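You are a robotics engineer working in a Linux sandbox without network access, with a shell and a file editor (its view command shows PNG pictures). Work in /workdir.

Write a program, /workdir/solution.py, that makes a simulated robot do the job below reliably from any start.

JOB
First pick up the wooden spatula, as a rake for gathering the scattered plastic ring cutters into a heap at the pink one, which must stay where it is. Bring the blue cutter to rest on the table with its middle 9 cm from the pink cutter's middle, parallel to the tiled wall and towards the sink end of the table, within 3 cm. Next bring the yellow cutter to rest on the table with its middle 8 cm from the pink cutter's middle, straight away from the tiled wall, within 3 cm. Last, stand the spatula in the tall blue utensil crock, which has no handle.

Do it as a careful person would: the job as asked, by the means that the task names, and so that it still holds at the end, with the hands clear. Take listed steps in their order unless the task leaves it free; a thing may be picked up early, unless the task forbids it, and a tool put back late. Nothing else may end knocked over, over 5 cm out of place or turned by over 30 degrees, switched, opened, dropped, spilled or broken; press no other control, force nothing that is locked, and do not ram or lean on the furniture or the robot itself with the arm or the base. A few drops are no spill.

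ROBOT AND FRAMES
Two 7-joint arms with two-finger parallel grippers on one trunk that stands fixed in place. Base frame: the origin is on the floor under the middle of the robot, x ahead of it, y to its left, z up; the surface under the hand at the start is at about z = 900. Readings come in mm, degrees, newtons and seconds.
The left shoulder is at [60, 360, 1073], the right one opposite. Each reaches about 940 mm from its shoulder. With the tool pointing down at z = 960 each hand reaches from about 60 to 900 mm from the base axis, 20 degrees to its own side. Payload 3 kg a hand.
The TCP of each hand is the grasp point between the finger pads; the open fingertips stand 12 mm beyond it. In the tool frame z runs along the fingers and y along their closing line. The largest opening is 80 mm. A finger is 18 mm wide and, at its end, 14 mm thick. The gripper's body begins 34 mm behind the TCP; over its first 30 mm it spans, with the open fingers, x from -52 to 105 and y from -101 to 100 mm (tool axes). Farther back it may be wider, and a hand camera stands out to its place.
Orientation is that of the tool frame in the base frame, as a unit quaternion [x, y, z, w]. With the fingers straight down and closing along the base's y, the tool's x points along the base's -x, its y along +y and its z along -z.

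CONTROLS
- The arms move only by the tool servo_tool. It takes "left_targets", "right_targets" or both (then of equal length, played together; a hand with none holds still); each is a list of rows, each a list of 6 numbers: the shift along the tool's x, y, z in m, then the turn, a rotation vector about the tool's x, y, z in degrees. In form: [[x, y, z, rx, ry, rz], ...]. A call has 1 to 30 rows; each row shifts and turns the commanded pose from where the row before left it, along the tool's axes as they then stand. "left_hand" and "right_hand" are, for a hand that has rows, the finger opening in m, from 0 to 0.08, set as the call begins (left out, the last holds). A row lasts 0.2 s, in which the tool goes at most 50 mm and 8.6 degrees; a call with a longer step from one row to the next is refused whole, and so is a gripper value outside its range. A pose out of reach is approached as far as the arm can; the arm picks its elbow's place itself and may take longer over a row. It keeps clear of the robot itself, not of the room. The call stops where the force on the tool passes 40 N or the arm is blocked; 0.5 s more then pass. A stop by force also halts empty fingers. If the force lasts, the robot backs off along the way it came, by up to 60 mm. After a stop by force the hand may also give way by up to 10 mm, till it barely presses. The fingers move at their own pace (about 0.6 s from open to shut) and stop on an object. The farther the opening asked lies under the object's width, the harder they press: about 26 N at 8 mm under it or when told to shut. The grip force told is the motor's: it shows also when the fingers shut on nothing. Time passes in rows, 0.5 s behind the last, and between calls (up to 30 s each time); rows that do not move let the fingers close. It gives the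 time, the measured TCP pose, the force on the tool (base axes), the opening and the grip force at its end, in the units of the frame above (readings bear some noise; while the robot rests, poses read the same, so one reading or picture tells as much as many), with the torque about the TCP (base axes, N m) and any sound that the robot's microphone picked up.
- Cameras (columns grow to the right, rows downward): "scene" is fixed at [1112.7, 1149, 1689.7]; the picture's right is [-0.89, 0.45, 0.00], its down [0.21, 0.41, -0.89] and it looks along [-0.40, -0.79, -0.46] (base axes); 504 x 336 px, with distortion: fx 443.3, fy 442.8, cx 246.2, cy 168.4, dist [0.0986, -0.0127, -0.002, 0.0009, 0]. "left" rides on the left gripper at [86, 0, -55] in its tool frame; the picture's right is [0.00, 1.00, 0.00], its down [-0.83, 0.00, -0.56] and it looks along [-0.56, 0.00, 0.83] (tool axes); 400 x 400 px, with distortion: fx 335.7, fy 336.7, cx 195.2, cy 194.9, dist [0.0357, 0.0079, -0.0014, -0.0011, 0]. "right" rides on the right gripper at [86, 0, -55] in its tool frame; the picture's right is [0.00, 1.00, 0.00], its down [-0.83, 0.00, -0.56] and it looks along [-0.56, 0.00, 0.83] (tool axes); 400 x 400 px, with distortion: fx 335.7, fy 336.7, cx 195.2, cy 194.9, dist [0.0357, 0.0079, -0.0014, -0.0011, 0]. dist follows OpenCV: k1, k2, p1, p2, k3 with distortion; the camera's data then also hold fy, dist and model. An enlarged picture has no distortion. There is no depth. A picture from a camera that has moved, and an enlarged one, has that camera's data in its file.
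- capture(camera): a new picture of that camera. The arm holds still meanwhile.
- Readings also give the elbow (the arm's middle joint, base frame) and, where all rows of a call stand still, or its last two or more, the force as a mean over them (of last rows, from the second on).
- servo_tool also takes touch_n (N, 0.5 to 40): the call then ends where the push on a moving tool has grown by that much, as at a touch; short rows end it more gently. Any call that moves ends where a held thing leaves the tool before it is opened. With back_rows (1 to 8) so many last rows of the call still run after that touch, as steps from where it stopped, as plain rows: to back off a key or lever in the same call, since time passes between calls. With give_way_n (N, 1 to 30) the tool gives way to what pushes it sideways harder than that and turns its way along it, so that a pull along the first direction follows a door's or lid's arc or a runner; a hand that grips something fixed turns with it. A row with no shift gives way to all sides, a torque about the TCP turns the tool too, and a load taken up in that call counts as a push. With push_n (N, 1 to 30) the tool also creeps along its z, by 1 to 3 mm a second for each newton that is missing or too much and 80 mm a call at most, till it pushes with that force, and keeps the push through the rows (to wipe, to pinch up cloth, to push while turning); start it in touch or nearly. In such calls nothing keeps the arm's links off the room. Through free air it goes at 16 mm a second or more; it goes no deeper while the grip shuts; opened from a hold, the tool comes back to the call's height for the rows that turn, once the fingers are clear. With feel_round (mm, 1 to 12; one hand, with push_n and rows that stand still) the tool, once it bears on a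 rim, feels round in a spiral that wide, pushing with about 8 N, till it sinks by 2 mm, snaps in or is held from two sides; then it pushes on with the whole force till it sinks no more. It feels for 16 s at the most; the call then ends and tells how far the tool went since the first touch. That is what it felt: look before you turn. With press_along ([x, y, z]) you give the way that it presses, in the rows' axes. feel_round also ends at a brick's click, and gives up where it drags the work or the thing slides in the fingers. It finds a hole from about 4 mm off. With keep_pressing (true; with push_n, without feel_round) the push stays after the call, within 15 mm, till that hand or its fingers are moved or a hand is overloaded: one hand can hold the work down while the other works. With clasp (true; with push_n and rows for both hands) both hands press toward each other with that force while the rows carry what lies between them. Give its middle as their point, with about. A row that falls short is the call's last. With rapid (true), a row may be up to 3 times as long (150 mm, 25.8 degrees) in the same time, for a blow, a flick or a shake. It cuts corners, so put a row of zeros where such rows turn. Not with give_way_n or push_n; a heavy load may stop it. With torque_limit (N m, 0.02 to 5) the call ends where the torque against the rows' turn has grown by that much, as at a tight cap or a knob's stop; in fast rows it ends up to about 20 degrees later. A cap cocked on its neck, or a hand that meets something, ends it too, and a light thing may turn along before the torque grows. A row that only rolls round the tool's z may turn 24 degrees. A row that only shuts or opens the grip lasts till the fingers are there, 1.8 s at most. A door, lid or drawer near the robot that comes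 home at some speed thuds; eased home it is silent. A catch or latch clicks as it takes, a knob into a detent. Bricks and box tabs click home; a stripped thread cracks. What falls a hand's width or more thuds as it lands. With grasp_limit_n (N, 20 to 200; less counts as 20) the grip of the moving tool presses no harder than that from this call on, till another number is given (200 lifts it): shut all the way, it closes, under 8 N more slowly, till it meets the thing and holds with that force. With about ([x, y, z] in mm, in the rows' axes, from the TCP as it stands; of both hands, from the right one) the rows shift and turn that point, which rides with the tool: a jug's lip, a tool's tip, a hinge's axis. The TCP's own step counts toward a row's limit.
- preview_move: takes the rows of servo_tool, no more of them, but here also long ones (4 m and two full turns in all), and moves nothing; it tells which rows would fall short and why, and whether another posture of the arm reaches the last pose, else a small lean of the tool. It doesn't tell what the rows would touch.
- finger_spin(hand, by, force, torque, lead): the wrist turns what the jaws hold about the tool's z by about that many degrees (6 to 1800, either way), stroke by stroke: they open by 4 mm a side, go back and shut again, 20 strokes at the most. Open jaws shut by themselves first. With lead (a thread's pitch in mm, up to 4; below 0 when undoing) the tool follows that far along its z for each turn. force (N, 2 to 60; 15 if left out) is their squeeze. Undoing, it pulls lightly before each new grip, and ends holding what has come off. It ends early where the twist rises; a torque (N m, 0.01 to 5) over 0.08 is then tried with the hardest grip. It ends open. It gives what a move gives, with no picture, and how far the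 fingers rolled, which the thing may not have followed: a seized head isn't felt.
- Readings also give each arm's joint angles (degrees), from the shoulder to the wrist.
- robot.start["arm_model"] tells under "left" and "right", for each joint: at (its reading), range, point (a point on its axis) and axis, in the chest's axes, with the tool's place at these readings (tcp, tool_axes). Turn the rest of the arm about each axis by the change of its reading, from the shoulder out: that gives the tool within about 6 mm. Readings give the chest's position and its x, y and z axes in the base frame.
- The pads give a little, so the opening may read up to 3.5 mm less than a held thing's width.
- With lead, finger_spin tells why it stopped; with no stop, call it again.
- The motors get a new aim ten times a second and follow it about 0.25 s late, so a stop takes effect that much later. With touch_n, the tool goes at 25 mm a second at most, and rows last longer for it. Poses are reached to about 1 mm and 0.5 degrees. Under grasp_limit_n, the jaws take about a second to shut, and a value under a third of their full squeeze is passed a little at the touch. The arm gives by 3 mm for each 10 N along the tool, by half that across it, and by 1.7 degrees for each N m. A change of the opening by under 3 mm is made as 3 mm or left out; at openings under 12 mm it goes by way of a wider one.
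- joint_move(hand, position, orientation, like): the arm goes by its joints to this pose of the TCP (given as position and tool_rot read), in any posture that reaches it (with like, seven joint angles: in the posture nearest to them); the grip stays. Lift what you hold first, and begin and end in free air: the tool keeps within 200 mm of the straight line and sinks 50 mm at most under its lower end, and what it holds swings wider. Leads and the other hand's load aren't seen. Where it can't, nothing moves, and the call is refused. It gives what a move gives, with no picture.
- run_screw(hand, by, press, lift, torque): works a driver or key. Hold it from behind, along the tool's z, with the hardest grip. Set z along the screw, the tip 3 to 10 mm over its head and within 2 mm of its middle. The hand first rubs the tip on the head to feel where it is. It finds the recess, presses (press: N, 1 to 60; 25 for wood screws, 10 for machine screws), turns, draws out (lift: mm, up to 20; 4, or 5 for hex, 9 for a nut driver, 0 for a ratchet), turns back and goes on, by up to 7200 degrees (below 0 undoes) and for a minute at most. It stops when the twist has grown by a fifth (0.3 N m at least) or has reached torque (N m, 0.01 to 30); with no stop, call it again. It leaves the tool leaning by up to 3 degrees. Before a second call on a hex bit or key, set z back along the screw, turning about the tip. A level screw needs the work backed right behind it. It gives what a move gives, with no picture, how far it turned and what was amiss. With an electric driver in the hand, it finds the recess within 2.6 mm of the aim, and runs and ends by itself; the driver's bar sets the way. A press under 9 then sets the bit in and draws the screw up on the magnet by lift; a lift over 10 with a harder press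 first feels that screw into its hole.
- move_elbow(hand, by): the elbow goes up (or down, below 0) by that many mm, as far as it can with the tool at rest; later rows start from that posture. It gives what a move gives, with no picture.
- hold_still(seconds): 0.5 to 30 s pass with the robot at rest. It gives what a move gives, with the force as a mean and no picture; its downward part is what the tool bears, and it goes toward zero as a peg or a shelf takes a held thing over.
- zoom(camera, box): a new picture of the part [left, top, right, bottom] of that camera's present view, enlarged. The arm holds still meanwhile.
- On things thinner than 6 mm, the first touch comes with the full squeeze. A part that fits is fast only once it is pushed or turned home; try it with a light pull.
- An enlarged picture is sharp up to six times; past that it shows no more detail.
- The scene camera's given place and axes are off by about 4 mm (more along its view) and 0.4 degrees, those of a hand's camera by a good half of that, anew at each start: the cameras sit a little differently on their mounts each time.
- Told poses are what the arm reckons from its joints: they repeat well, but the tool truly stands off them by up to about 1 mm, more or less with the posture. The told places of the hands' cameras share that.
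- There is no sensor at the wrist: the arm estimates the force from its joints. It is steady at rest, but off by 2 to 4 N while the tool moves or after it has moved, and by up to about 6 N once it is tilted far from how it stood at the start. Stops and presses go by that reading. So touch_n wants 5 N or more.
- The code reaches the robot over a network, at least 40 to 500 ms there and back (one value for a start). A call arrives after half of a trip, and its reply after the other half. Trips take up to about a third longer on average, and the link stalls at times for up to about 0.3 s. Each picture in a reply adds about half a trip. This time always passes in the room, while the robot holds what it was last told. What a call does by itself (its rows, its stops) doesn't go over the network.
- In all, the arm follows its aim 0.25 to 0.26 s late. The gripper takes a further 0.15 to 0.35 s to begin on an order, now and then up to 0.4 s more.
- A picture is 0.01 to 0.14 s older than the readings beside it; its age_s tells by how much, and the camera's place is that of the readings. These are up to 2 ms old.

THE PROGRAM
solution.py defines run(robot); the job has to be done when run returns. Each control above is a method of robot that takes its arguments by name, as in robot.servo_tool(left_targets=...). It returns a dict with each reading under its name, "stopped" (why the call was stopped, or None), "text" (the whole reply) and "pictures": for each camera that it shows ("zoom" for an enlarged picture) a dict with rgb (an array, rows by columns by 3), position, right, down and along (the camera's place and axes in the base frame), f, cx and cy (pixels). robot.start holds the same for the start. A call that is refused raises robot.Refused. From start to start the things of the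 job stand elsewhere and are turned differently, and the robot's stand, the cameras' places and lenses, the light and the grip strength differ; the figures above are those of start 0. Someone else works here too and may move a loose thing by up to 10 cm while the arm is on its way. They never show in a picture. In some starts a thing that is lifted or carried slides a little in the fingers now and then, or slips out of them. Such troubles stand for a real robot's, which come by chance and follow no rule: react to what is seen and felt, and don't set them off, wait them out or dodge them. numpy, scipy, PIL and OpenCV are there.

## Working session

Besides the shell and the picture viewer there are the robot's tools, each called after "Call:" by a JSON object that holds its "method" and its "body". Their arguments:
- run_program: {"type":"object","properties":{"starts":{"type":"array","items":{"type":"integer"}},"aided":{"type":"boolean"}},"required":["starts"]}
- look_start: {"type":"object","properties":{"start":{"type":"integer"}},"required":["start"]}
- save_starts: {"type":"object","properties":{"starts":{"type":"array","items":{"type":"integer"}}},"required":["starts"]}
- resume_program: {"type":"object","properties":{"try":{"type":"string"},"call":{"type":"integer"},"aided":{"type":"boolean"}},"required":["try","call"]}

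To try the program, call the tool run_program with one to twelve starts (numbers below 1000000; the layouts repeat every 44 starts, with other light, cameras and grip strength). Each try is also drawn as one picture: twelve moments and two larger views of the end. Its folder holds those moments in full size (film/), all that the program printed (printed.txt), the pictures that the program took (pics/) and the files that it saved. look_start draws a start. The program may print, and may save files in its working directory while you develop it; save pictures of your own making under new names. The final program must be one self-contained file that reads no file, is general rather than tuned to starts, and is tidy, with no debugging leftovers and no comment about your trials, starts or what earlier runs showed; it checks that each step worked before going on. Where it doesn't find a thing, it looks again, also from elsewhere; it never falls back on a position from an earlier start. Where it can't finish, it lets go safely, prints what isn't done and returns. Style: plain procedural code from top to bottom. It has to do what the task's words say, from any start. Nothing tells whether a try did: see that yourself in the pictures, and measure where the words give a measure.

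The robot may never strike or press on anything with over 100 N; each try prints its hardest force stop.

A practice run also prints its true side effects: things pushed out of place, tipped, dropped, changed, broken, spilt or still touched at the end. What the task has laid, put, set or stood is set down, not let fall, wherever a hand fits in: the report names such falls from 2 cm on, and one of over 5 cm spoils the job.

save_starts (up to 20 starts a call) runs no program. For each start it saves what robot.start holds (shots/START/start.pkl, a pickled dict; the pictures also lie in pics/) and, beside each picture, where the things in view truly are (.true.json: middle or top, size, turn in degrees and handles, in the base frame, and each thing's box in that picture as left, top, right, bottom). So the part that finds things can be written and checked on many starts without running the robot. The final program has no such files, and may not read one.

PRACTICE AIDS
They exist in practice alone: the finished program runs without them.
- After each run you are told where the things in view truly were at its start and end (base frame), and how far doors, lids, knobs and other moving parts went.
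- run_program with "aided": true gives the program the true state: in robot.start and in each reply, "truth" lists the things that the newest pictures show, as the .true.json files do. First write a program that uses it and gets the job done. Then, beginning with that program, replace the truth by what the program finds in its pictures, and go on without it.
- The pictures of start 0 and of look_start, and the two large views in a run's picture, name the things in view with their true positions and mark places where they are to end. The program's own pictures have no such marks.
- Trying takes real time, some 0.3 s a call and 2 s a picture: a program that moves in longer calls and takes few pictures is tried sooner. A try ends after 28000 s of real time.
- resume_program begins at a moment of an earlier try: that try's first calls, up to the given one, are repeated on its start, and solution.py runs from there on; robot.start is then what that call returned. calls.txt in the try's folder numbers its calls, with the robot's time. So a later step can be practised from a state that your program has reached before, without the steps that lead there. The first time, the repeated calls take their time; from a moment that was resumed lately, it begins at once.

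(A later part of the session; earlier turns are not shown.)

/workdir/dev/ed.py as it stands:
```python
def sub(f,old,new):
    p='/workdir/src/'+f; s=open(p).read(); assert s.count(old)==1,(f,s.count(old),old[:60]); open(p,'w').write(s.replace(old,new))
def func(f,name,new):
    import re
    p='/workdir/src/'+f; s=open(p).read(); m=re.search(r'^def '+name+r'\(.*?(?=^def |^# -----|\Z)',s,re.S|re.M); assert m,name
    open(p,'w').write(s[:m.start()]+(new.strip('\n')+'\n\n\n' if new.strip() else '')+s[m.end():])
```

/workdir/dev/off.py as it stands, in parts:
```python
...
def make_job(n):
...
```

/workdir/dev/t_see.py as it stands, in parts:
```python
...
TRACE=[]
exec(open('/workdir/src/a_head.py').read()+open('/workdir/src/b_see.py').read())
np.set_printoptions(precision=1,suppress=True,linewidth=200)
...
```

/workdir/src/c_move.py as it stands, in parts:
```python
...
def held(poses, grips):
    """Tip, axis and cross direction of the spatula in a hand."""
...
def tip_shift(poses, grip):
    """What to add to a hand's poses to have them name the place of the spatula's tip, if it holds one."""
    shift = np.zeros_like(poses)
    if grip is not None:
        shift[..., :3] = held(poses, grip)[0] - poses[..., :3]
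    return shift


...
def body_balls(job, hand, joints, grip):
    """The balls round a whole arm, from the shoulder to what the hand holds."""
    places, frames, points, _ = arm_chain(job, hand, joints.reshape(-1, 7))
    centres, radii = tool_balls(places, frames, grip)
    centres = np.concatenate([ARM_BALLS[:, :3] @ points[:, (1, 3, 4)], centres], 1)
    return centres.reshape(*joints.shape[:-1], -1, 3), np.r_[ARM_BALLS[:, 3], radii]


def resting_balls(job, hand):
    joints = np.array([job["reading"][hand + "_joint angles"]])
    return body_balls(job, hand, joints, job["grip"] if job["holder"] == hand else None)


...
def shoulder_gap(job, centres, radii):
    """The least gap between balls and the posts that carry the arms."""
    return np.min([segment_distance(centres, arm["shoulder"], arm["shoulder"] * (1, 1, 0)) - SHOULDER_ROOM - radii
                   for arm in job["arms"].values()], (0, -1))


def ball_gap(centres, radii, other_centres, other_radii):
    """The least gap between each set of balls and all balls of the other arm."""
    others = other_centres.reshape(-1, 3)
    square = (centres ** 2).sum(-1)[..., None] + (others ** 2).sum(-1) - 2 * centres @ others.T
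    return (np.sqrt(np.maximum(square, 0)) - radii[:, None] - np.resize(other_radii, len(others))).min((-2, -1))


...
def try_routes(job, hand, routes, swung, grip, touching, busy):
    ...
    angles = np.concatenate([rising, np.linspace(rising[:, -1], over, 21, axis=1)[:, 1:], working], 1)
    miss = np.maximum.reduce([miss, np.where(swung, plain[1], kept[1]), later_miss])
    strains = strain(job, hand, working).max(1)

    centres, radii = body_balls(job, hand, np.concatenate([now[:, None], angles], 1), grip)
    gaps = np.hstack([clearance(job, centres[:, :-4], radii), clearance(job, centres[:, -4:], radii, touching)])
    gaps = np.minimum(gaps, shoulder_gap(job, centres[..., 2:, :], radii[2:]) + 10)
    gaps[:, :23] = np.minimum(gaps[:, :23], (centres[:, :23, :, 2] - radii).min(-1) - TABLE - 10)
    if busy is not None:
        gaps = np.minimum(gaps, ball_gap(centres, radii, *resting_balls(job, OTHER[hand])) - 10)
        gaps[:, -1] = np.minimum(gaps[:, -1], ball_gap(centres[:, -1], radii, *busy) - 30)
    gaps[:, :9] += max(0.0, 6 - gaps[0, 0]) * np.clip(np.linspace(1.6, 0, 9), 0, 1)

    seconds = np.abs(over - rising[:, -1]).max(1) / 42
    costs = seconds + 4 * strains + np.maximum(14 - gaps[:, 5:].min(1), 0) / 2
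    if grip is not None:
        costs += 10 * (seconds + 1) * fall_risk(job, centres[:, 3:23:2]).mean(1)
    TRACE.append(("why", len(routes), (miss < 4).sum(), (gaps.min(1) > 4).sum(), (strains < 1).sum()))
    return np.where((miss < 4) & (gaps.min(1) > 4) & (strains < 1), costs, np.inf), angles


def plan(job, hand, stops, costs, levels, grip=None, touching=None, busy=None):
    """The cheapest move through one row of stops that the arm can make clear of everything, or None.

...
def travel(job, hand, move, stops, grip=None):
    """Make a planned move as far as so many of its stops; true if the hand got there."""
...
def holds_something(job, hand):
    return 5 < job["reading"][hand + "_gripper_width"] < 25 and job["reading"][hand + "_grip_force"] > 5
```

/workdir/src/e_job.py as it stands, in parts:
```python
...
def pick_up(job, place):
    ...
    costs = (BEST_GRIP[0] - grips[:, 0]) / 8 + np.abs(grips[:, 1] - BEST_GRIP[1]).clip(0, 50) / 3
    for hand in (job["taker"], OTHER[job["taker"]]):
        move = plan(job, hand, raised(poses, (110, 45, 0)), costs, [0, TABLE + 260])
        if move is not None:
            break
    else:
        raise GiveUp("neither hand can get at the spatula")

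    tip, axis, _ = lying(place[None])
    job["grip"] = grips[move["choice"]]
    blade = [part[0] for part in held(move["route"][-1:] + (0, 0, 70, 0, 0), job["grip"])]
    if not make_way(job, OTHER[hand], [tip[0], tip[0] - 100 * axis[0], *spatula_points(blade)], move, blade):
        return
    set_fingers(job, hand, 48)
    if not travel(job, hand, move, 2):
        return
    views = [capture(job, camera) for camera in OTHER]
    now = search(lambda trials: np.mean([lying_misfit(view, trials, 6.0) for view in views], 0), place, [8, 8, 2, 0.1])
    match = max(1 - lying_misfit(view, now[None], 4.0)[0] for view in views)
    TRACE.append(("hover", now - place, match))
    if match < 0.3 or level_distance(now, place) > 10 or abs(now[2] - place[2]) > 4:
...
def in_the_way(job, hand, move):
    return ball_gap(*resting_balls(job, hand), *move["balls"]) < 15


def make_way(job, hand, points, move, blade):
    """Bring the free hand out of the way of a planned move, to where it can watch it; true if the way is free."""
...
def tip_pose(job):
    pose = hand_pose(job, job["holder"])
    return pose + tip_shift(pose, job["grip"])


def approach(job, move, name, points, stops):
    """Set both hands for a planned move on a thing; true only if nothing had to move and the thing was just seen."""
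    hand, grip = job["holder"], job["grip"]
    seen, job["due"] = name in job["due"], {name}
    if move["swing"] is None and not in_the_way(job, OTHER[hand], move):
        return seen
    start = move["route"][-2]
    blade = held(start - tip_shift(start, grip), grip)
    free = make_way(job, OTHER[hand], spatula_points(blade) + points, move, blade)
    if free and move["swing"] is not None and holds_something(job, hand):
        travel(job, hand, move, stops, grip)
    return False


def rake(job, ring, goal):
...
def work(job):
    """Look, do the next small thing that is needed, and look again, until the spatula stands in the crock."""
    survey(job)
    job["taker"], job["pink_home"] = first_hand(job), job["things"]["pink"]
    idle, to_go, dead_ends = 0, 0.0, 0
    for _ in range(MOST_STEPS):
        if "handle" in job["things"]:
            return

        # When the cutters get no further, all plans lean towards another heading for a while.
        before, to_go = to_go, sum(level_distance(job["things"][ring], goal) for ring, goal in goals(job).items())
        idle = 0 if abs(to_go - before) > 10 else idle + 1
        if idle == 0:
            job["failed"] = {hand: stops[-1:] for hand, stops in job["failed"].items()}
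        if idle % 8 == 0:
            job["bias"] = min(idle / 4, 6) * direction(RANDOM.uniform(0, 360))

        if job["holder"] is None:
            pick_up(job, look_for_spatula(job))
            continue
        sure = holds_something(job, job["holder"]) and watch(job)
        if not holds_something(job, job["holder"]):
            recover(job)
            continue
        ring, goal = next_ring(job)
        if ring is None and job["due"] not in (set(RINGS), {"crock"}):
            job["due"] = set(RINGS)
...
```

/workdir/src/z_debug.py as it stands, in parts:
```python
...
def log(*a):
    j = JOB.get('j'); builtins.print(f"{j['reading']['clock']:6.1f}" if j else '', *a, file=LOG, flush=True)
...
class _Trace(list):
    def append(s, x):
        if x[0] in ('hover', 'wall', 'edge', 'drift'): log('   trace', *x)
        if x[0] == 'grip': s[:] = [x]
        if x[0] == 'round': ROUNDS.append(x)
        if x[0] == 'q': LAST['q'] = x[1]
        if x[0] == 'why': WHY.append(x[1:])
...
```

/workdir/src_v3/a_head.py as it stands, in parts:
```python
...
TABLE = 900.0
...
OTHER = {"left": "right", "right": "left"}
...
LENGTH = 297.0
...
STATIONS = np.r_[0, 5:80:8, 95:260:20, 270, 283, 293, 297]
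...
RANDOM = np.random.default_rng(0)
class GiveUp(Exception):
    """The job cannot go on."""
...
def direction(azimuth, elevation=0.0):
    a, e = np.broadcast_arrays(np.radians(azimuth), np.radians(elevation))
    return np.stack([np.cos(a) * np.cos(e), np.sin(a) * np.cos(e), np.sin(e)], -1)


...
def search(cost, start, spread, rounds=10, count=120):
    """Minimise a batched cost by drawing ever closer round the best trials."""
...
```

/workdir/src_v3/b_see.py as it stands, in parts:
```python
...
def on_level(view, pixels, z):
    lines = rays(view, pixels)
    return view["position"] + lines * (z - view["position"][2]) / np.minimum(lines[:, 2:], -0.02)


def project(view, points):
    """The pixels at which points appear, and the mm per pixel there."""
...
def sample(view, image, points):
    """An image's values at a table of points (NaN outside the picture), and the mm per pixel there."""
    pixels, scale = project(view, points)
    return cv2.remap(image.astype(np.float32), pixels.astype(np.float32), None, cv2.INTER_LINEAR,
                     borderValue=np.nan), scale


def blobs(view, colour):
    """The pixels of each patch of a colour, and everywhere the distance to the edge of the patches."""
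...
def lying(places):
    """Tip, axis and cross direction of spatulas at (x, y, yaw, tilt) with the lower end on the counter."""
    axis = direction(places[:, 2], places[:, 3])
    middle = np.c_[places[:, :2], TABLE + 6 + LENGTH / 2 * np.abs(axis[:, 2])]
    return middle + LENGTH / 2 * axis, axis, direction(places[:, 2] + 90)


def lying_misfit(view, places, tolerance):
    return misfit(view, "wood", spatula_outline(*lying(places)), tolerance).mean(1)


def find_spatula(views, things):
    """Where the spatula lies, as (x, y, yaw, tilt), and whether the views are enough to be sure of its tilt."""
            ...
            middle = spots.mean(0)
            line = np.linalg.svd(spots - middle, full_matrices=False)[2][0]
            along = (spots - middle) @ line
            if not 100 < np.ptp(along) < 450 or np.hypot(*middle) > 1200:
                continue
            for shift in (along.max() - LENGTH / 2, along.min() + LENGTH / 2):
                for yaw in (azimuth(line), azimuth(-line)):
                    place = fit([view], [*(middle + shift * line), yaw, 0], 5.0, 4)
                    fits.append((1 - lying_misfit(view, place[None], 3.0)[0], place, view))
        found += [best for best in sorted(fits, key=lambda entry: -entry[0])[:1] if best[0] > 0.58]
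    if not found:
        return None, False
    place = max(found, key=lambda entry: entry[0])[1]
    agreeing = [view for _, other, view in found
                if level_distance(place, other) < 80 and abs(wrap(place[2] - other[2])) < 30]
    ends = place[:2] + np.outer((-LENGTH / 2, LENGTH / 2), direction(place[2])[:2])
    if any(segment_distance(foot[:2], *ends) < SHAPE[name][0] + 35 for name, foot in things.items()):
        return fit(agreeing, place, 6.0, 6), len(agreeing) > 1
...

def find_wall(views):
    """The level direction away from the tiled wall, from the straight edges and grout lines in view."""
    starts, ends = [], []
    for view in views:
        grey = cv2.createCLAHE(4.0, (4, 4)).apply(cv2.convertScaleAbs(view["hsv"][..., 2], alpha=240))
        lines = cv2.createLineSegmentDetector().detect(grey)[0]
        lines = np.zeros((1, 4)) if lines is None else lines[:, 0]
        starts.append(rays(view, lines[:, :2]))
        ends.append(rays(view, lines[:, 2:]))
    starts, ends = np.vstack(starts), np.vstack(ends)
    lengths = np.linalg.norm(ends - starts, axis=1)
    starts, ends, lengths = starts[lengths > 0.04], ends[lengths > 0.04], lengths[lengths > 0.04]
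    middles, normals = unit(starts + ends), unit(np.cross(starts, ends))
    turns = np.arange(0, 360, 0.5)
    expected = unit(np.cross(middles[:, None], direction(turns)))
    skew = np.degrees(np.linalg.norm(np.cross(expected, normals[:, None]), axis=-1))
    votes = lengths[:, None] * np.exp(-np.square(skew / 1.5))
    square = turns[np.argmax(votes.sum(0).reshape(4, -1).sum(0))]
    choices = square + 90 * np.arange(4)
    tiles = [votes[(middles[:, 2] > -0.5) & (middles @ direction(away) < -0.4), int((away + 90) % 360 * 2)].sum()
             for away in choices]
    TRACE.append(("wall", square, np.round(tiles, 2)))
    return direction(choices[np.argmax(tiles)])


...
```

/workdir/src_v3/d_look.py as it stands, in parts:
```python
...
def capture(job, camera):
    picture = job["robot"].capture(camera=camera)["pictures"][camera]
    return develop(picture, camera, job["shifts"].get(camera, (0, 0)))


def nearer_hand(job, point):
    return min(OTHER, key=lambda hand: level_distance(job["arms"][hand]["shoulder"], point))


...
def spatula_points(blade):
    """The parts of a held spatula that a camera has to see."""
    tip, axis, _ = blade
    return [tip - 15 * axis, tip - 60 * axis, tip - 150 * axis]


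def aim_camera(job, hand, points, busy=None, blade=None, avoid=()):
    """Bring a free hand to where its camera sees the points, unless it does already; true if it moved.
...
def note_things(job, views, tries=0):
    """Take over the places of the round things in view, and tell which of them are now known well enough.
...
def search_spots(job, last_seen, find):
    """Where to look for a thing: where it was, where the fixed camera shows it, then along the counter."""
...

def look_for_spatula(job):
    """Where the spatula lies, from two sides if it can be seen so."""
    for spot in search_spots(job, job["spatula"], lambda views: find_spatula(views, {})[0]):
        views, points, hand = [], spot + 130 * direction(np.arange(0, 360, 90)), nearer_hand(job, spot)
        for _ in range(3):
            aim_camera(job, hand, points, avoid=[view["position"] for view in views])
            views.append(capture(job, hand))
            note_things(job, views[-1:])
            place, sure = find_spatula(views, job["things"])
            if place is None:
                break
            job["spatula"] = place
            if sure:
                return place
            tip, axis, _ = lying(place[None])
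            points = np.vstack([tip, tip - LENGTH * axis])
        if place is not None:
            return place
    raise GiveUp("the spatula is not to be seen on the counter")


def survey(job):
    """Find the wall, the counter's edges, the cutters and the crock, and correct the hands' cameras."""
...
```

View /workdir/dev/m.png

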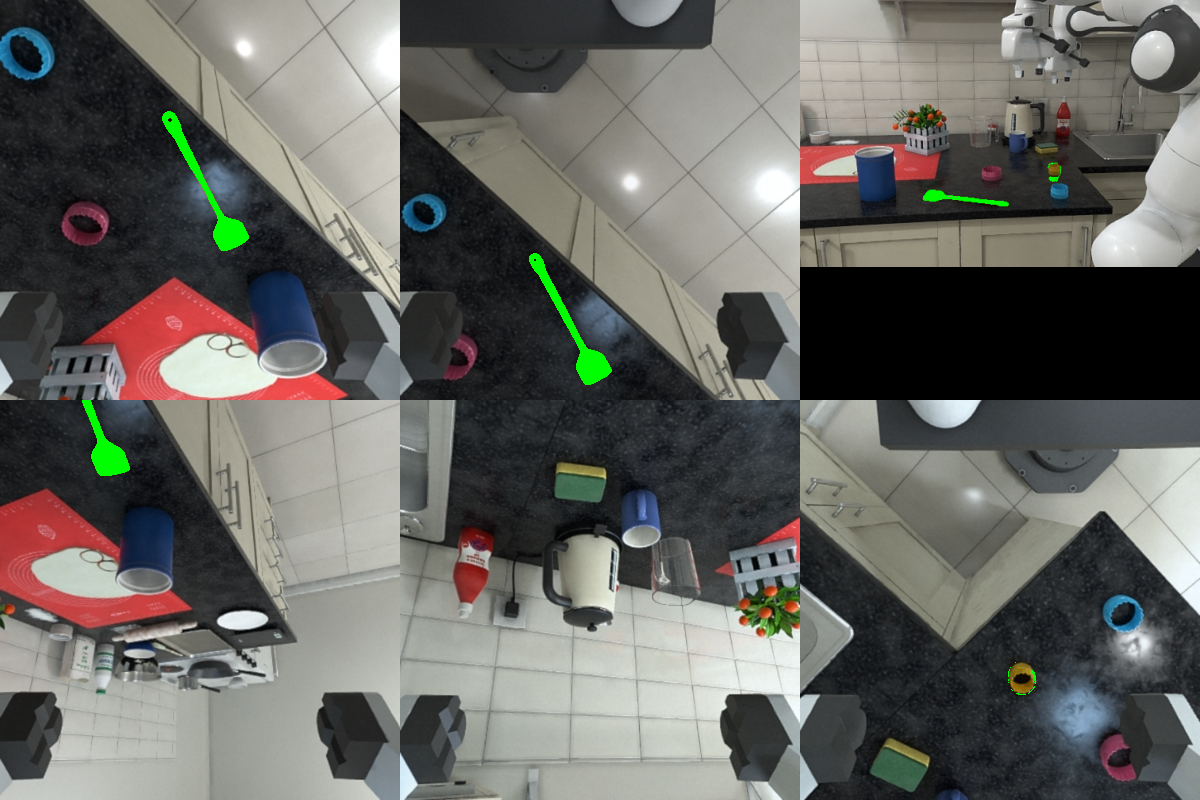

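```bash
cd /workdir && python3 dev/tl.py 020_start59 40 330 | cut -c1-260; grep -h TEXT runs/020_start*/log.txt | cut -c1-700 | head -12
```

```text
~l[552 249 1225 -15 -0] S[663., 220., 136., 0] 
44 pick_up [663 220 136 0] Pl11 Pr8 ~r[357 3 1268 47 26] ~l[731 154 1019 -44 -15] L[732 154 956 -44 -15] L[732 154 911 -44 -15]touch L[732 152 915 -44 -15] L[732 152 990 -44 -15]DROP 
63 look_for_spatula Pl6 ~l[612 295 1132 -56 5] S[661., 214., 135., 0] 
65 pick_up [661 214 135 0] Pl11 Pr4 ~l[729 146 1021 -45 -15] L[729 147 956 -45 -15] L[729 147 911 -45 -15]touch L[729 147 915 -45 -15] L[729 147 990 -45 -15] G[244 76 7] 
79 rake blue at [497 81] off 247 Pl11 Pr10 ~r[665 -99 1175 -223 30] ~l[329 -32 1085 -124 16] G[244 64 7] 
86 rake blue at [496 80] off 248 Pl11 L[509 97 907 -123 4] G[243 64 7] 
90 rake blue at [558 39] off 173 Pl4 Pr12 ~r[615 -178 1252 -249 17] G[244 64 7] 
93 rake blue at [557 40] off 170 Pl4 L[570 58 907 -124 4] G[243 64 7] 
96 rake blue at [614 4] off 103 Pl2 Pr31 ~r[569 -274 1346 85 13] G[243 65 7] 
98 rake blue at [614 4] off 103 Pl2 L[631 20 907 -124 5] G![242 65 7] Pr19 ~r[688 -191 1244 -237 12] G[243 64 7] 
104 rake blue at [677 -36] off 29 Pl2 Pr36 ~r[581 -276 1342 78 11] G![242 64 7] Pr18 ~r[687 -190 1244 -237 11] G[242 64 7] 
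111 rake blue at [677 -36] off 29 Pl2 Pr35 ~r[580 -277 1342 78 11] G![241 64 7] Pr18 ~r[687 -190 1243 -237 12] G[242 64 7] 
116 rake blue at [677 -36] off 29 Pl2 Pr35 ~r[580 -277 1344 78 11] G![241 64 7] Pr18 ~r[688 -190 1242 -237 12] G[242 64 7] 
121 rake blue at [677 -36] off 29 Pl2 Pr35 ~r[579 -277 1342 78 11] G![242 64 7] Pr18 ~r[688 -190 1243 -237 11] G[242 64 7] 
127 rake blue at [677 -36] off 29 Pl2 Pr35 ~r[581 -278 1342 78 11] G![242 64 7] Pr18 ~r[687 -190 1244 -237 11] G[243 64 7] 
132 rake blue at [678 -36] off 29 Pl2 Pr34 ~r[579 -277 1342 78 11] G![241 64 7] Pr18 ~r[688 -189 1244 -237 11] G[242 64 7] 
138 rake blue at [677 -35] off 29 Pl2 Pr34 ~r[579 -278 1342 78 11] G![241 64 7] Pr18 ~r[688 -190 1244 -237 11] G[243 64 7] 
144 rake blue at [678 -36] off 29 Pl2 Pr35 ~r[580 -277 1341 78 11] G![242 64 7] Pr18 ~r[688 -190 1243 -237 11] G[243 64 7] 
149 rake blue at [677 -36] off 29 Pl2 Pr34 ~r[579 -277 1342 78 11] G![241 64 7] Pr18 ~r[688 -189 1244 -237 11] G[243 64 7] 
155 rake blue at [677 -36] off 29 Pl0 Pr36 ~r[579 -278 1342 78 11] G![241 64 7] Pr18 ~r[688 -189 1245 -237 12] G[243 64 7] 
161 rake blue at [677 -36] off 29 Pl0 Pr36 ~r[580 -277 1342 78 11] G![242 64 7] Pr18 ~r[688 -191 1244 -237 11] G[243 64 7] 
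167 rake blue at [678 -36] off 28 Pl0 Pr36 ~r[580 -277 1341 78 11] G![241 64 7] Pr18 ~r[689 -190 1244 -237 11] G[243 64 7] 
172 rake blue at [677 -36] off 29 Pl0 Pr36 ~r[579 -277 1342 78 11] G![241 64 7] Pr18 ~r[689 -191 1243 -237 11] G[243 64 7] 
177 rake blue at [678 -36] off 29 Pl0 Pr37 ~r[579 -277 1342 78 11] G![241 64 7] Pr18 ~r[688 -189 1245 -237 11] G[243 64 7] 
183 rake blue at [678 -36] off 29 Pl0 Pr36 ~r[581 -277 1340 78 11] G![241 64 7] Pr18 ~r[688 -191 1244 -237 11] G[243 64 7] 
188 rake blue at [677 -36] off 29 Pl0 Pr36 ~r[580 -277 1342 78 11] G![241 64 7] Pr18 ~r[688 -190 1244 -237 11] G[243 64 7] 
193 rake blue at [678 -36] off 29 Pl0 Pr36 ~r[578 -277 1342 78 11] G![242 64 7] Pr21 ~r[688 -190 1244 -237 11] G[243 64 7] 
198 rake blue at [678 -36] off 29 Pl-1 Pr38 ~r[580 -277 1341 78 11] G![241 64 7] Pr21 ~r[689 -190 1243 -237 12] G[243 64 7] 
204 rake blue at [677 -36] off 29 Pl-1 Pr39 ~r[579 -278 1342 78 11] G![240 64 7] Pr21 ~r[688 -190 1242 -237 11] G[243 64 7] 
210 rake blue at [677 -36] off 29 Pl-1 Pr39 ~r[580 -277 1343 78 11] G![240 64 7] Pr21 ~r[688 -190 1243 -237 12] G[243 64 7] 
215 rake blue at [677 -36] off 29 Pl-1 Pr39 ~r[580 -277 1343 78 11] G![241 64 7] Pr21 ~r[688 -191 1243 -237 11] G[244 64 7] 
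220 rake blue at [677 -36] off 29 Pl-1 Pr38 ~r[579 -277 1342 78 11] G![242 64 7] Pr21 ~r[688 -190 1243 -237 11] G[243 64 7] 
226 rake blue at [677 -36] off 29 Pl-1 Pr39 ~r[580 -277 1341 78 11] G![241 64 7] Pr21 ~r[688 -190 1243 -237 11] G[243 64 7] 
231 rake blue at [677 -36] off 29 Pl-1 Pr38 ~r[580 -277 1342 78 11] G![240 64 7] Pr21 ~r[688 -190 1244 -237 11] G[243 64 7] 
236 rake blue at [677 -37] off 29 Pl-1 Pr38 ~r[579 -278 1341 78 11] G![241 64 7] Pr20 ~r[688 -190 1244 -237 12] G[243 64 7] 
241 rake blue at [677 -36] off 29 Pl-4 Pr40 ~r[579 -277 1342 78 11] G![241 64 7] Pr20 ~r[688 -191 1244 -237 11] G[244 64 7] 
246 rake blue at [677 -36] off 29 Pl-4 Pr39 ~r[580 -277 1342 78 11] G![241 64 7] Pr20 ~r[688 -190 1245 -237 11] G[243 64 7] 
251 rake blue at [678 -36] off 29 Pl-4 Pr39 ~r[580 -278 1341 78 11] G![242 64 7] Pr20 ~r[689 -191 1244 -237 11] G[243 64 7] 
257 rake blue at [677 -35] off 29 Pl-4 Pr40 ~r[580 -276 1342 78 11] G![242 64 7] Pr20 ~r[687 -191 1242 -237 11] G[243 64 7] 
262 rake blue at [677 -36] off 29 Pl-4 Pr40 ~r[579 -276 1342 78 11] G![242 64 7] Pr20 ~r[688 -191 1244 -237 12] G[242 64 7] 
268 rake blue at [677 -36] off 29 Pl-4 Pr40 ~r[580 -277 1342 78 11] G![241 64 7] Pr20 ~r[688 -191 1243 -237 11] G[243 64 7] 
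274 rake blue at [677 -35] off 29 Pl-4 Pr40 ~r[580 -277 1343 78 11] G![240 64 7] Pr20 ~r[688 -190 1243 -237 12] G[243 64 7] 
279 rake blue at [677 -36] off 29 Pl-4 Pr40 ~r[580 -277 1342 78 11] G![241 64 7] Pr19 R[580 -277 1380 78 11] ~r[298 -62 1380 4 14] R[297 -63 1348 4 14] G[242 64 -4] 
288 rake blue at [678 -33] off 30 Pl-0 L[662 12 907 -133 4] G[242 64 -5] Pr24 G[243 64 -5] Pr19 R[296 -63 1380 4 14] ~r[595 -272 1379 71 26] R[594 -274 1168 71 26] G[243 61 -12] 
300 rake yellow at [489 -191] off 338 Pl10 Pr12 ~r[283 -321 1346 30 13] ~l[597 -220 1191 -15 43] G[241 62 -6] 
308 rake yellow at [486 -190] off 340 Pl9 L[528 -201 952 -15 44] L[528 -201 907 -15 44] L[476 -187 907 -15 44] G[244 62 -5] 
314 rake yellow at [446 -178] off 358 Pl11 L[436 -175 907 -15 44] G[244 57 -5] 
317 rake yellow at [433 -174] off 366 Pl10 Pr8 ~r[464 -371 1255 -267 18] L[454 -179 975 -15 44] ~l[471 -140 1200 42 30] L[389 -213 952 42 29] G[246 57 -5] 
327 rake yellow at [432 -172] off 365 Pl7 L[393 -207 952 41 39]
  81.9    follow 0.01s left FAIL to [ 564.  142. 1105.   47.  -40.] at [ 728.  322. 1106.   48.  -40.] q [ -8.  58.   8.  25.  24. 124.  54.] F [1. 0. 1.] w 11.3    TEXT clock: 81.9 | left_position: [728.3, 322.0, 1105.5] | left_tool_rot: [-0.38, 0.861, -0.134, -0.311] | left_contact_force: [0.7, 0.3, 1.2] | left_ft_torque: [0.04, 0.06, 0.04] | left_gripper_width: 11.3 | left_grip_force: 34.0 | left_joint angles: [-8.5, 58.0, 7.8, 25.3, 24.5, 124.2, 54.0] | left_elbow: [370.0, 395.0, 1171.0] | left hand out of reach, approached as far as the arm can: row 3 (row 3: the arm is stretche
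  71.8    follow 0.01s left FAIL to [ 588.   45. 1280.  -75.  -24.] at [ 587.   44. 1263.  -75.  -24.] q [ 32.  44.  18.  23. -32. 133. -45.] F [ 0. -0. -1.] w 80.0    TEXT clock: 71.8 | left_position: [587.0, 44.3, 1263.0] | left_tool_rot: [0.595, 0.776, 0.128, -0.166] | left_contact_force: [0.4, -0.4, -0.9] | left_ft_torque: [0.05, 0.2, -0.02] | left_gripper_width: 80.0 | left_grip_force: 0.1 | left_joint angles: [32.5, 43.5, 17.6, 23.3, -31.7, 132.6, -45.3] | left_elbow: [277.9, 191.0, 1248.2] | left hand out of reach, approached as far as the arm can: row 9 (row 9: the arm is stretc
 121.5    swing 0.01s right FAIL to [ 312.  -64. 1173.   10.   28.] at [ 312.  -64. 1173.   10.   28.] q [ 51. -43.   6. 149. -21.  57.  54.] F [ 1. -1. -0.] w 80.0    TEXT clock: 121.5 | left_position: [559.9, -27.9, 1145.1] | left_tool_rot: [-0.059, 0.963, 0.015, 0.264] | left_contact_force: [0.0, -0.8, 0.0] | left_ft_torque: [0.11, 0.11, 0.0] | left_gripper_width: 11.3 | left_grip_force: 32.1 | left_joint angles: [25.9, 2.6, 16.8, 111.3, -31.7, 49.5, 66.9] | left_elbow: [134.0, 297.9, 1385.0] | right_position: [312.0, -64.0, 1173.1] | right_tool_rot: [-0.092, 0.966, 0.005, 0.243] | r dq [ 49. -16.   6.  14. -48. -12. 141.]
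 123.6    swing 0.00s right FAIL to [ 314.  -66. 1173.   11.   28.] at [ 314.  -66. 1173.   11.   28.] q [ 51. -43.   4. 149. -20.  55.  53.] F [ 0. -0. -0.] w 80.0    TEXT clock: 123.6 | left_position: [560.0, -27.8, 1145.0] | left_tool_rot: [-0.059, 0.963, 0.015, 0.264] | left_contact_force: [0.2, -0.7, 0.3] | left_ft_torque: [0.05, 0.11, -0.06] | left_gripper_width: 11.3 | left_grip_force: 31.8 | left_joint angles: [25.8, 2.6, 16.8, 111.3, -31.7, 49.5, 66.8] | left_elbow: [134.0, 297.9, 1385.0] | right_position: [314.0, -66.1, 1173.2] | right_tool_rot: [-0.091, 0.966, 0.019, 0.24] |  dq [ 64. -19.   4.  32. -43. -34. 148.]
 121.1    swing 0.01s left FAIL to [ 486.  -75. 1179.  -68.   17.] at [ 486.  -75. 1179.  -68.   17.] q [ 58.  -1. -14. 108.   9.  58. -27.] F [1. 1. 1.] w 79.9    TEXT clock: 121.1 | left_position: [485.6, -74.7, 1179.0] | left_tool_rot: [0.549, 0.823, -0.088, 0.12] | left_contact_force: [1.3, 1.0, 1.1] | left_ft_torque: [-0.11, 0.29, -0.07] | left_gripper_width: 79.9 | left_grip_force: 0.1 | left_joint angles: [57.6, -1.0, -13.8, 108.3, 8.6, 57.5, -27.2] | left_elbow: [116.9, 306.8, 1389.8] | left hand out of reach, approached as far as the arm can: row 6 (row 6: the arm would mee dq [-10.  24. -14. -30.  32.  19. -68.]
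 123.8    swing 0.01s left FAIL to [ 485.  -75. 1177.  -67.   17.] at [ 485.  -75. 1177.  -67.   17.] q [ 58.  -1. -14. 109.   8.  57. -27.] F [ 0. -1.  1.] w 79.9    TEXT clock: 123.8 | left_position: [485.0, -74.8, 1177.4] | left_tool_rot: [0.549, 0.823, -0.082, 0.123] | left_contact_force: [0.5, -1.0, 0.8] | left_ft_torque: [0.04, 0.24, 0.01] | left_gripper_width: 79.9 | left_grip_force: 0.1 | left_joint angles: [57.7, -1.1, -13.6, 108.8, 7.7, 56.9, -26.7] | left_elbow: [116.0, 308.0, 1389.9] | left hand out of reach, approached as far as the arm can: row 1 (row 1: the arm would mee dq [ -1.  15. -14. -22.  15.  21. -41.]
 125.9    swing 0.01s left FAIL to [ 483.  -74. 1178.  -67.   17.] at [ 483.  -74. 1178.  -67.   17.] q [ 58.  -1. -14. 109.   7.  57. -26.] F [ 0. -1.  1.] w 79.9    TEXT clock: 125.9 | left_position: [483.4, -74.0, 1178.0] | left_tool_rot: [0.545, 0.825, -0.082, 0.123] | left_contact_force: [0.5, -1.3, 1.2] | left_ft_torque: [0.12, 0.19, 0.0] | left_gripper_width: 79.9 | left_grip_force: 0.1 | left_joint angles: [57.7, -1.4, -13.5, 109.0, 7.4, 56.8, -25.9] | left_elbow: [115.0, 309.0, 1391.1] | left hand out of reach, approached as far as the arm can: row 1 (row 1: the arm would meet dq [ -5.  42. -13. -45.  21.  21. -48.]
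 127.9    swing 0.01s left FAIL to [ 484.  -74. 1178.  -67.   17.] at [ 484.  -74. 1178.  -67.   17.] q [ 58.  -1. -14. 109.   7.  57. -26.] F [ 1. -1.  1.] w 79.9    TEXT clock: 127.9 | left_position: [483.6, -74.1, 1178.1] | left_tool_rot: [0.545, 0.825, -0.082, 0.123] | left_contact_force: [0.6, -1.3, 1.3] | left_ft_torque: [0.1, 0.19, 0.01] | left_gripper_width: 79.9 | left_grip_force: 0.1 | left_joint angles: [57.7, -1.4, -13.5, 109.0, 7.4, 56.9, -25.9] | left_elbow: [115.0, 309.0, 1391.1] | left hand out of reach, approached as far as the arm can: row 1 (row 1: the arm would meet dq [-10.   3. -14.  40.  13. -47. -51.]
```

```bash
cd /workdir && ls runs/020_start50; sed -n 60,80p runs/020_start50/calls.txt | cut -c1-420; python3 dev/tl.py 020_start50 95 150 | cut -c1-600;  python3 dev/tl.py 020_start47 60 135 | cut -c1-600; python3 dev/tl.py 020_start46 60 260 | cut -c1-300
```

```text
calls.txt
film
film.png
grips.pkl
log.txt
pics
printed.txt
seen.pkl
solution.py
60 99.2 s servo_tool
61 99.3 s capture
62 101.9 s servo_tool
63 102.0 s capture
64 105.6 s servo_tool
65 106.6 s servo_tool
66 108.2 s servo_tool
67 109.2 s servo_tool
68 109.2 s capture
69 110.6 s hold_still
70 110.7 s capture
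71 112.2 s servo_tool
72 114.8 s servo_tool
73 117.0 s servo_tool
74 117.0 s capture
75 118.8 s servo_tool
76 118.9 s capture
77 121.1 s servo_tool
78 122.6 s servo_tool
79 122.7 s capture
80 123.8 s servo_tool
R[548 -450 907 -209 16] R[594 -367 907 -209 16] G[196 77 -17] Pl19 ~l[488 -31 1182 -79 33] G[196 76 -16] 
102 rake yellow at [605 -303] off 276 Pr15 Pl11 ~l[712 70 1183 -107 35] R[594 -366 975 -209 16] ~r[553 -151 1081 -225 16] R[670 -270 952 -225 16] G[199 77 -15] Pl16 G[198 77 -15] 
111 rake yellow at [605 -303] off 276 Pr10 R[670 -270 952 -225 17] R[670 -270 907 -225 17] R[632 -308 907 -225 17] G[198 77 -15] Pl18 ~l[631 -29 1174 -101 29] G[204 77 -15] Pl12 ~l[486 -75 1179 -68 17]FAIL L[486 -75 1179 -68 17] G[204 77 -14] Pl22 ~l[485 -75 1177 -67 17]FAIL L[485 -75 1177 -67 17] G[204 77 -14] Pl32 ~l[483 -74 1178 -67 17]FAIL L[483 -74 1178 -67 17] G[204 77 -14] Pl44 ~l[484 -74 1178 -67 17]FAIL L[484 -74 1178 -67 17] 
129 look_for yellow Pl9 Pl20 ~l[344 -17 1181 -58 35] 
132 rake yellow at [566 -334] off 297 Pr35 Pl11 ~l[701 77 1191 -113 39] R[635 -312 975 -225 17] ~r[401 -307 1084 -214 17] R[545 -404 952 -214 17] G[200 77 -12] Pl16 ~l[479 -30 1268 -86 27] G[197 77 -14] 
143 rake yellow at [564 -334] off 297 Pr35 R[544 -404 952 -214 17] R[544 -404 907 -214 17] R[590 -336 907 -214 17] G![196 78 -15] Pl17
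L[617 90 991 -95 -30] G[243 57 -11] 
61 rake blue at [440 -42] off 242 Pl8 Pr8 ~r[339 -282 1266 61 24] ~l[588 45 1042 -75 -24]DROP 
67 recover L[588 45 1280 -75 -24]FAIL 
72 look_for Pl5 ~l[743 87 1121 -88 -3] 
74 look_for blue Pr3 
74 look_for yellow Pr5 ~r[548 -324 1133 31 5] 
77 look_for_spatula Pl6 ~l[555 117 1193 -96 -26] S[608., 142., 90., 0] 
80 pick_up [608 142 90 0] Pl2 Pr13 ~r[284 -11 1187 35 36] ~l[608 44 1023 -90 -40] L[608 45 957 -90 -40] L[608 45 912 -90 -40] L[608 45 916 -90 -40] L[608 44 990 -90 -40] G[238 50 -15] 
98 rake blue at [442 -38] off 235 Pl8 Pr8 ~r[338 -282 1265 61 25] ~l[452 -37 1210 6 32] L[384 -44 952 6 32] G[241 49 -11] 
108 rake blue at [442 -42] off 235 Pl3 L[383 -48 952 7 31] L[383 -48 907 7 31] L[492 -36 907 7 31] G[239 52 -11] Pr14 ~r[302 -57 1175 8 30] G[236 52 -10] Pr19 ~r[312 -64 1173 10 28]FAIL R[312 -64 1173 10 28] G[236 52 -10] Pr21 ~r[314 -66 1173 11 28]FAIL R[314 -66 1173 11 28] G[236 52 -10] Pr24 ~r[412 -373 1183 71 33] G[237 51 -8] 
130 rake blue at [530 -23] off 146 Pl4 L[535 -23 907 3 33] G[238 53 -8] Pr13
~l[548 316 1141 -35 10] S[663., 250., -133., 0] 
61 pick_up [663 250 -133 0] Pl4 Pr2 ~l[728 322 1023 47 -40] L[729 322 957 47 -40] L[729 322 912 47 -40]touch L[729 322 916 47 -40] L[729 322 991 47 -40] G[238 49 -11] 
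76 rake blue at [528 -53] off 111 Pl11 Pr7 ~r[428 -281 1262 61 23] L[564 142 1105 47 -40]FAIL L[728 322 1106 48 -40] G[241 50 -8] 
83 rake blue at [526 -52] off 113 Pl14 Pr6 ~r[528 -179 1152 -252 17] ~l[261 -34 1076 -184 -12] G[238 39 9] 
96 rake blue at [528 -54] off 112 Pl11 L[568 -57 907 -183 -9] G[241 35 9] 
99 rake blue at [602 -57] off 37 Pl2 L[593 -56 907 -185 -13] G[240 35 8] 
102 rake yellow at [568 -215] off 288 Pl12 Pr6 ~r[447 -299 1247 47 14] L[593 -55 975 -185 -13] ~l[562 -186 1210 -78 53] L[579 -266 952 -78 53] G[243 37 3] 
112 rake yellow at [569 -214] off 287 Pl6 L[580 -266 952 -78 55] L[580 -266 907 -78 55] L[556 -158 907 -78 55] G[238 35 3] Pr9 ~r[644 -153 1153 -191 16] G[239 35 -3] 
124 rake yellow at [553 -123] off 207 Pl4 L[540 -73 907 -75 53] G[239 34 -3] Pr7 ~r[514 -90 1136 62 7] G[237 34 -0] 
132 rake yellow at [525 -35] off 154 Pl8 Pr6 ~r[552 -169 1164 -265 24] ~l[548 -16 1184 -141 52] G[238 38 -3] 
138 rake yellow at [526 -35] off 153 Pl5 L[486 -68 952 -141 56] L[486 -68 907 -141 56] L[539 -25 907 -141 56] G[242 38 -4] Pr8 ~r[475 9 1148 -13 15] G[239 39 3] 
148 rake yellow at [572 6] off 92 Pl4 Pr10 ~r[507 -179 1257 68 19] G[237 38 -1] Pr7 ~r[476 9 1147 -13 15] G[238 39 3] 
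156 rake yellow at [571 7] off 92 Pl4 Pr10 ~r[509 -178 1258 68 19] G[237 38 -1] Pr7 ~r[475 10 1148 -12 15] G[239 39 3] 
164 rake yellow at [571 7] off 93 Pl4 Pr10 ~r[507 -179 1256 68 19] G[237 38 -1] Pr7 ~r[475 10 1149 -12 15] G[237 39 2] 
172 rake yellow at [572 6] off 92 Pl4 Pr10 ~r[508 -178 1255 68 19] G[237 38 -1] Pr7 ~r[476 9 1148 -13 15] G[238 39 2] 
179 rake yellow at [572 6] off 93 Pl4 Pr10 ~r[508 -179 1255 68 20] G[238 38 -2] Pr7 ~r[476 9 1149 -13 15] G[238 39 3] 
186 rake yellow at [572 6] off 93 Pl4 Pr10 ~r[508 -179 1255 68 19] G[237 38 -2] Pr7 ~r[475 9 1148 -13 15] G[238 39 3] 
194 rake yellow at [572 6] off 93 Pl4 Pr10 ~r[509 -177 1256 68 19] G[238 38 -2] Pr7 ~r[475 8 1148 -13 15] G[238 39 3] 
201 rake yellow at [572 6] off 92 Pl4 Pr10 ~r[509 -178 1255 68 19] G[238 38 -2] Pr7 ~r[475 10 1149 -13 15] G[238 39 2] 
208 rake yellow at [572 7] off 92 Pl4 Pr10 ~r[508 -179 1256 68 19] G[238 38 -2] Pr7 ~r[475 9 1148 -13 15] G[238 39 2] 
215 rake yellow at [572 7] off 92 Pl6 Pr8 ~r[508 -178 1255 68 19] G[237 38 -2] Pr7 ~r[475 9 1149 -13 15] G[238 39 2] 
223 rake yellow at [572 6] off 92 Pl6 Pr8 ~r[509 -178 1256 68 19] G[237 38 -2] Pr7 ~r[475 9 1150 -12 15] G[239 39 3] 
230 rake yellow at [571 6] off 93 Pl6 Pr8 ~r[509 -178 1256 68 19] G[237 38 -1] Pr7 ~r[475 9 1148 -12 15] G[238 39 2] 
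238 rake yellow at [572 7] off 93 Pl6 Pr8 ~r[509 -178 1256 68 19] G[238 38 -2] Pr7 ~r[474 9 1148 -12 15] G[240 39 3] 
246 rake yellow at [572 7] off 93 Pl6 Pr8 ~r[508 -178 1257 68 19] G[237 38 -1] Pr7 ~r[476 10 1149 -13 15] G[239 39 3] 
253 rake yellow at [572 7] off 92 Pl6 Pr8 ~r[508 -177 1256 68 19] G[237 38 -1] Pr7
```

```bash
cd /workdir && cat > dev/t_stall.py <<'E'
import sys,re; sys.path.insert(0,'/workdir/dev')
from off import *
for run in sys.argv[1:]:
  for d in sorted(glob.glob(f'/workdir/runs/{run}_start*')):
    job=make_job(int(d.split('start')[1])%44); Q={}; gaps=[]
    for l in open(d+'/log.txt'):
        w=l.split()
        if len(w)>4 and w[1] in('swing','follow'):
            h=w[3]; Q[h]=np.array(re.search(r' q \[(.*?)\]',l)[1].split(),float)
            if len(Q)<2: continue
            A=body_balls(job,h,Q[h][None],None); B=body_balls(job,OTHER[h],Q[OTHER[h]][None],None)
            D=np.linalg.norm(A[0][0][:,None]-B[0][0],axis=-1)-A[1][:,None]-B[1]; i,k=np.unravel_index(D.argmin(),D.shape)
            if w[4]=='FAIL' and not re.search('touch|left the tool|limit',l): print(d[14:],w[0],w[1],h,'gap %.0f'%D.min(),i,k,'shoulder %.0f'%shoulder_gap(job,A[0][...,2:,:],A[1][2:])[0],Q[h],(re.search(r'\(row.*',l) or [''])[0][:60])
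            else: gaps.append(D.min())
    print('   ok min gaps',np.sort(gaps)[:6])
E
python3 dev/t_stall.py 019 020
```

```text
019_start13 131.2 follow left gap 274 6 20 shoulder 222 [ 29.  56.  32.  25.  46.  77. -73.] 
   ok min gaps [23. 30. 41. 43. 46. 49.]
019_start18 101.7 swing left gap 27 5 25 shoulder 152 [ 25.  -7.  29.  99. -15.  75. -51.] 
   ok min gaps [23. 42. 42. 47. 47. 51.]
019_start19 131.5 swing right gap 61 20 25 shoulder 166 [ 22. -11.   6.  91.  10.  96.  -6.] 
019_start19 132.3 follow right gap 61 20 25 shoulder 166 [ 22. -11.   6.  91.  10.  96.  -6.] 
019_start19 137.0 swing right gap 55 20 25 shoulder 163 [ 22. -12.   6.  93.  10.  95.  -7.] 
019_start19 137.8 follow right gap 54 20 25 shoulder 163 [ 22. -12.   6.  93.   9.  94.  -8.] 
019_start19 260.3 follow left gap -18 4 6 shoulder 171 [ 36.  16.  16.  88.  -6.  77. -88.] 
019_start19 276.9 swing right gap 54 24 4 shoulder 90 [ 56. -20. -24. 129.  -9.  64.  -2.] 
   ok min gaps [50. 50. 51. 52. 53. 55.]
   ok min gaps [42. 59. 59. 61. 65. 68.]
   ok min gaps [51. 61. 65. 79. 86. 88.]
   ok min gaps [57. 76. 79. 81. 82. 83.]
   ok min gaps [49. 49. 51. 56. 67. 69.]
   ok min gaps [48. 48. 54. 56. 58. 62.]
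020_start46 81.9 follow left gap 567 1 15 shoulder 223 [ -8.  58.   8.  25.  24. 124.  54.] (row 3: the arm is stretche
   ok min gaps [37. 44. 45. 45. 45. 45.]
020_start47 71.8 follow left gap 260 3 20 shoulder 222 [ 32.  44.  18.  23. -32. 133. -45.] (row 9: the arm is stretc
020_start47 121.5 swing right gap 50 19 3 shoulder 45 [ 51. -43.   6. 149. -21.  57.  54.] 
020_start47 123.6 swing right gap 45 19 3 shoulder 45 [ 51. -43.   4. 149. -20.  55.  53.] 
   ok min gaps [43. 47. 51. 51. 66. 69.]
   ok min gaps [44. 46. 59. 62. 65. 78.]
020_start50 121.1 swing left gap 55 20 4 shoulder 135 [ 58.  -1. -14. 108.   9.  58. -27.] (row 6: the arm would mee dq [-10.  24. -14. -30.  32.  19. 
020_start50 123.8 swing left gap 56 20 4 shoulder 133 [ 58.  -1. -14. 109.   8.  57. -27.] (row 1: the arm would mee dq [ -1.  15. -14. -22.  15.  21. 
020_start50 125.9 swing left gap 57 20 4 shoulder 133 [ 58.  -1. -14. 109.   7.  57. -26.] (row 1: the arm would meet dq [ -5.  42. -13. -45.  21.  21.
020_start50 127.9 swing left gap 57 20 4 shoulder 133 [ 58.  -1. -14. 109.   7.  57. -26.] (row 1: the arm would meet dq [-10.   3. -14.  40.  13. -47.
   ok min gaps [45. 56. 56. 57. 57. 61.]
   ok min gaps [145. 151. 193. 242. 324. 330.]
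   ok min gaps [37. 39. 40. 44. 46. 55.]
   ok min gaps [31. 47. 47. 58. 59. 61.]
   ok min gaps [47. 48. 63. 65. 66. 67.]
   ok min gaps [32. 40. 51. 56. 56. 60.]
   ok min gaps [33. 34. 34. 35. 35. 35.]
```

```bash
cd /workdir && cat > /tmp/e2.py <<'E'
import sys; sys.path.insert(0,'/workdir/dev')
from ed import *
func('e_job.py','approach','''
def approach(job, move, name, points, stops):
    """Set both hands for a planned move on a thing; true only if the spatula was seen in place beside the thing."""
    hand, grip = job["holder"], job["grip"]
    seen, job["due"] = name in job["due"], {name}
    start = move["route"][-2]
    blade = held(start - tip_shift(start, grip), grip)
    if move["swing"] is not None or in_the_way(job, OTHER[hand], move):
        if not (make_way(job, OTHER[hand], spatula_points(blade) + points, move, blade) and holds_something(job, hand)):
            return False
    if move["swing"] is not None:
        travel(job, hand, move, stops, grip)
    return seen and move["swing"] is None
''')
sub('e_job.py','''        if idle % 8 == 0:
            job["bias"] = min(idle / 4, 6) * direction(RANDOM.uniform(0, 360))
''','''        if idle % 8 == 0:
            job["bias"] = min(idle / 4, 6) * direction(RANDOM.uniform(0, 360))
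            if idle and job["holder"] is not None:
                job["failed"][job["holder"]].append(tip_pose(job))
''')
sub('e_job.py','''        # When the cutters get no further, all plans lean towards another heading for a while.
''','''        # When the cutters get no further, all plans shun the present pose and lean towards another heading.
''')
sub('c_move.py','''    if busy is not None:
        gaps = np.minimum(gaps, ball_gap(centres, radii, *resting_balls(job, OTHER[hand])) - 10)
        gaps[:, -1] = np.minimum(gaps[:, -1], ball_gap(centres[:, -1], radii, *busy) - 30)
    gaps[:, :9] += max(0.0, 6 - gaps[0, 0]) * np.clip(np.linspace(1.6, 0, 9), 0, 1)

    seconds = np.abs(over - rising[:, -1]).max(1) / 42
    costs = seconds + 4 * strains + np.maximum(14 - gaps[:, 5:].min(1), 0) / 2
''','''    seconds = np.abs(over - rising[:, -1]).max(1) / 42
    costs = seconds + 4 * strains
    if busy is not None:
        to_arm = ball_gap(centres, radii, *resting_balls(job, OTHER[hand]))
        costs += np.maximum(np.minimum(to_arm[:, 0], 62) - to_arm.min(1), 0) / 5
        gaps = np.minimum(gaps, to_arm - 10)
        gaps[:, -1] = np.minimum(gaps[:, -1], ball_gap(centres[:, -1], radii, *busy) - 30)
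    gaps[:, :9] += max(0.0, 6 - gaps[0, 0]) * np.clip(np.linspace(1.6, 0, 9), 0, 1)
    costs += np.maximum(14 - gaps[:, 5:].min(1), 0) / 2
''')
sub('b_see.py','''                    fits.append((1 - lying_misfit(view, place[None], 3.0)[0], place, view))
''','''                    tip, axis, _ = lying(place[None])
                    spine = sample(view, blobs(view, "wood")[1], tip - STATIONS[:, None, None] * axis)[0]
                    if (spine < 0.5).mean() > 0.6:
                        fits.append((1 - lying_misfit(view, place[None], 3.0)[0], place, view))
''')
sub('b_see.py','''def find_wall(views):''','''def wood_spot(view):
    """Where on the counter the largest patch of wood in view would lie, or None."""
    for patch in blobs(view, "wood")[0][:1]:
        spot = on_level(view, patch, TABLE).mean(0)
        if len(patch) * project(view, spot)[1] ** 2 > 1000 and np.hypot(*spot[:2]) < 1200:
            return spot
    return None


def find_wall(views):''')
func('d_look.py','look_for_spatula','''
def look_for_spatula(job):
    """Where the spatula lies, from two sides if it can be seen so."""
    for spot in search_spots(job, job["spatula"], lambda views: find_spatula(views, {})[0]):
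        views, place, hand = [], None, nearer_hand(job, spot)
        while len(views) < 3 and (place is not None or spot is not None):
            if place is None:
                points = spot + 130 * direction(np.arange(0, 360, 90))
            else:
                tip, axis, _ = lying(place[None])
                points = np.vstack([tip, tip - LENGTH * axis])
            aim_camera(job, hand, points, avoid=[view["position"] for view in views])
            views.append(capture(job, hand))
            note_things(job, views[-1:])
            (place, sure), spot = find_spatula(views, job["things"]), wood_spot(views[-1])
            if sure:
                break
        if place is not None:
            job["spatula"] = place
            return place
    raise GiveUp("the spatula is not to be seen on the counter")
''')
E
python3 /tmp/e2.py && python3 dev/build.py && cat dev/t_see.py | head -50
```

```text
1482 lines
import sys,time; sys.path.insert(0,'/workdir/dev')
from data import *
TRACE=[]
exec(open('/workdir/src/a_head.py').read()+open('/workdir/src/b_see.py').read())
np.set_printoptions(precision=1,suppress=True,linewidth=200)
N={'pink':'large dough cutter','blue':'round dough cutter','yellow':'small dough cutter','crock':'utensil crock'}
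import itertools
G={k:[] for k in list(N)+['spat']}; F={k:[] for k in G}
for s,T,pics in itertools.chain(surveys(),shots()):
    V=[dict(develop(p,c),tag=tag+c[0]) for tag,c,p in pics]
    H=[v for v in V if v['tag'][-1]!='s']
    o=f'{s:2d}'; C=None
    if len(V)>3:
        tb=T['table right end']; u=direction(tb['yaw']); C=dict(origin=np.array(tb['top']),sinkward=u,away=np.cross(u,UP),end=300,front=585)
        sh=camera_shifts(H,C); o+=f" {sh['left']} {sh['right']}"
        for v in H: v['lens'][:2,2]+=sh[v['camera']]
    t0=time.time()
    for n in N:
        TRACE.clear(); f=find_round(H,n,C)
        if N[n] not in T: continue
        c=np.array(T[N[n]]['centre'][:2])
        o+=f' {n} '+('--' if f is None else f'{np.linalg.norm(f[:2]-c):.0f}')
        for _,ft,m,v in TRACE:
            e=np.linalg.norm(ft[:2]-c); (G if e<14 else F)[n].append((round(m,2),round(e),s,v['tag']))
    t1=time.time(); TRACE.clear(); p,k=find_spatula(H); t=T['wooden spatula']
    for _,m,pl,v in TRACE:
        e=np.linalg.norm(pl[:2]-t['centre'][:2])+abs(wrap(pl[2]-t['yaw'])); (G if e<20 else F)['spat'].append((round(m,2),round(e),s,v['tag']))
    if p is not None: o+=f" spat {k} {p[:2]-t['centre'][:2]} {wrap(p[2]-t['yaw']):.1f} {p[3]:.1f}"
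    t2=time.time()
    if len(V)>3:
        TRACE.clear(); away=find_wall([v for v in V if v['tag'][:4] in('star','wall','near')]); tb=T['table right end']
        o+=f" wall {wrap(azimuth(away)-tb['yaw']+90):.1f} {TRACE[0][2]}"
        pk=find_round(H,'pink'); u=np.cross(UP,away); TRACE.clear(); e=find_counter([v for v in H if v['tag'][:3] in('sta','wal','nea','top')],pk,away); d=pk-tb['top']; o+=str(np.round([x[1]*10 for x in TRACE])); e=(e['end'],e['front']) if e else (0,0)
        o+=f" edges {e[0]+d@u:.0f} {e[1]+d@away:.0f} t {t1-t0:.1f} {t2-t1:.1f} {time.time()-t2:.1f}"
        print(o)
for k in G:
    g=np.array([x[:2] for x in G[k]]); print(k,len(g),'match pct',np.percentile(g[:,0],[5,25,50,90])*100,'err',np.percentile(g[g[:,0]>.5,1],[50,90,100]),'false',[(float(a),b,c,d) for a,b,c,d in sorted(F[k])[::-1][:6]])
```

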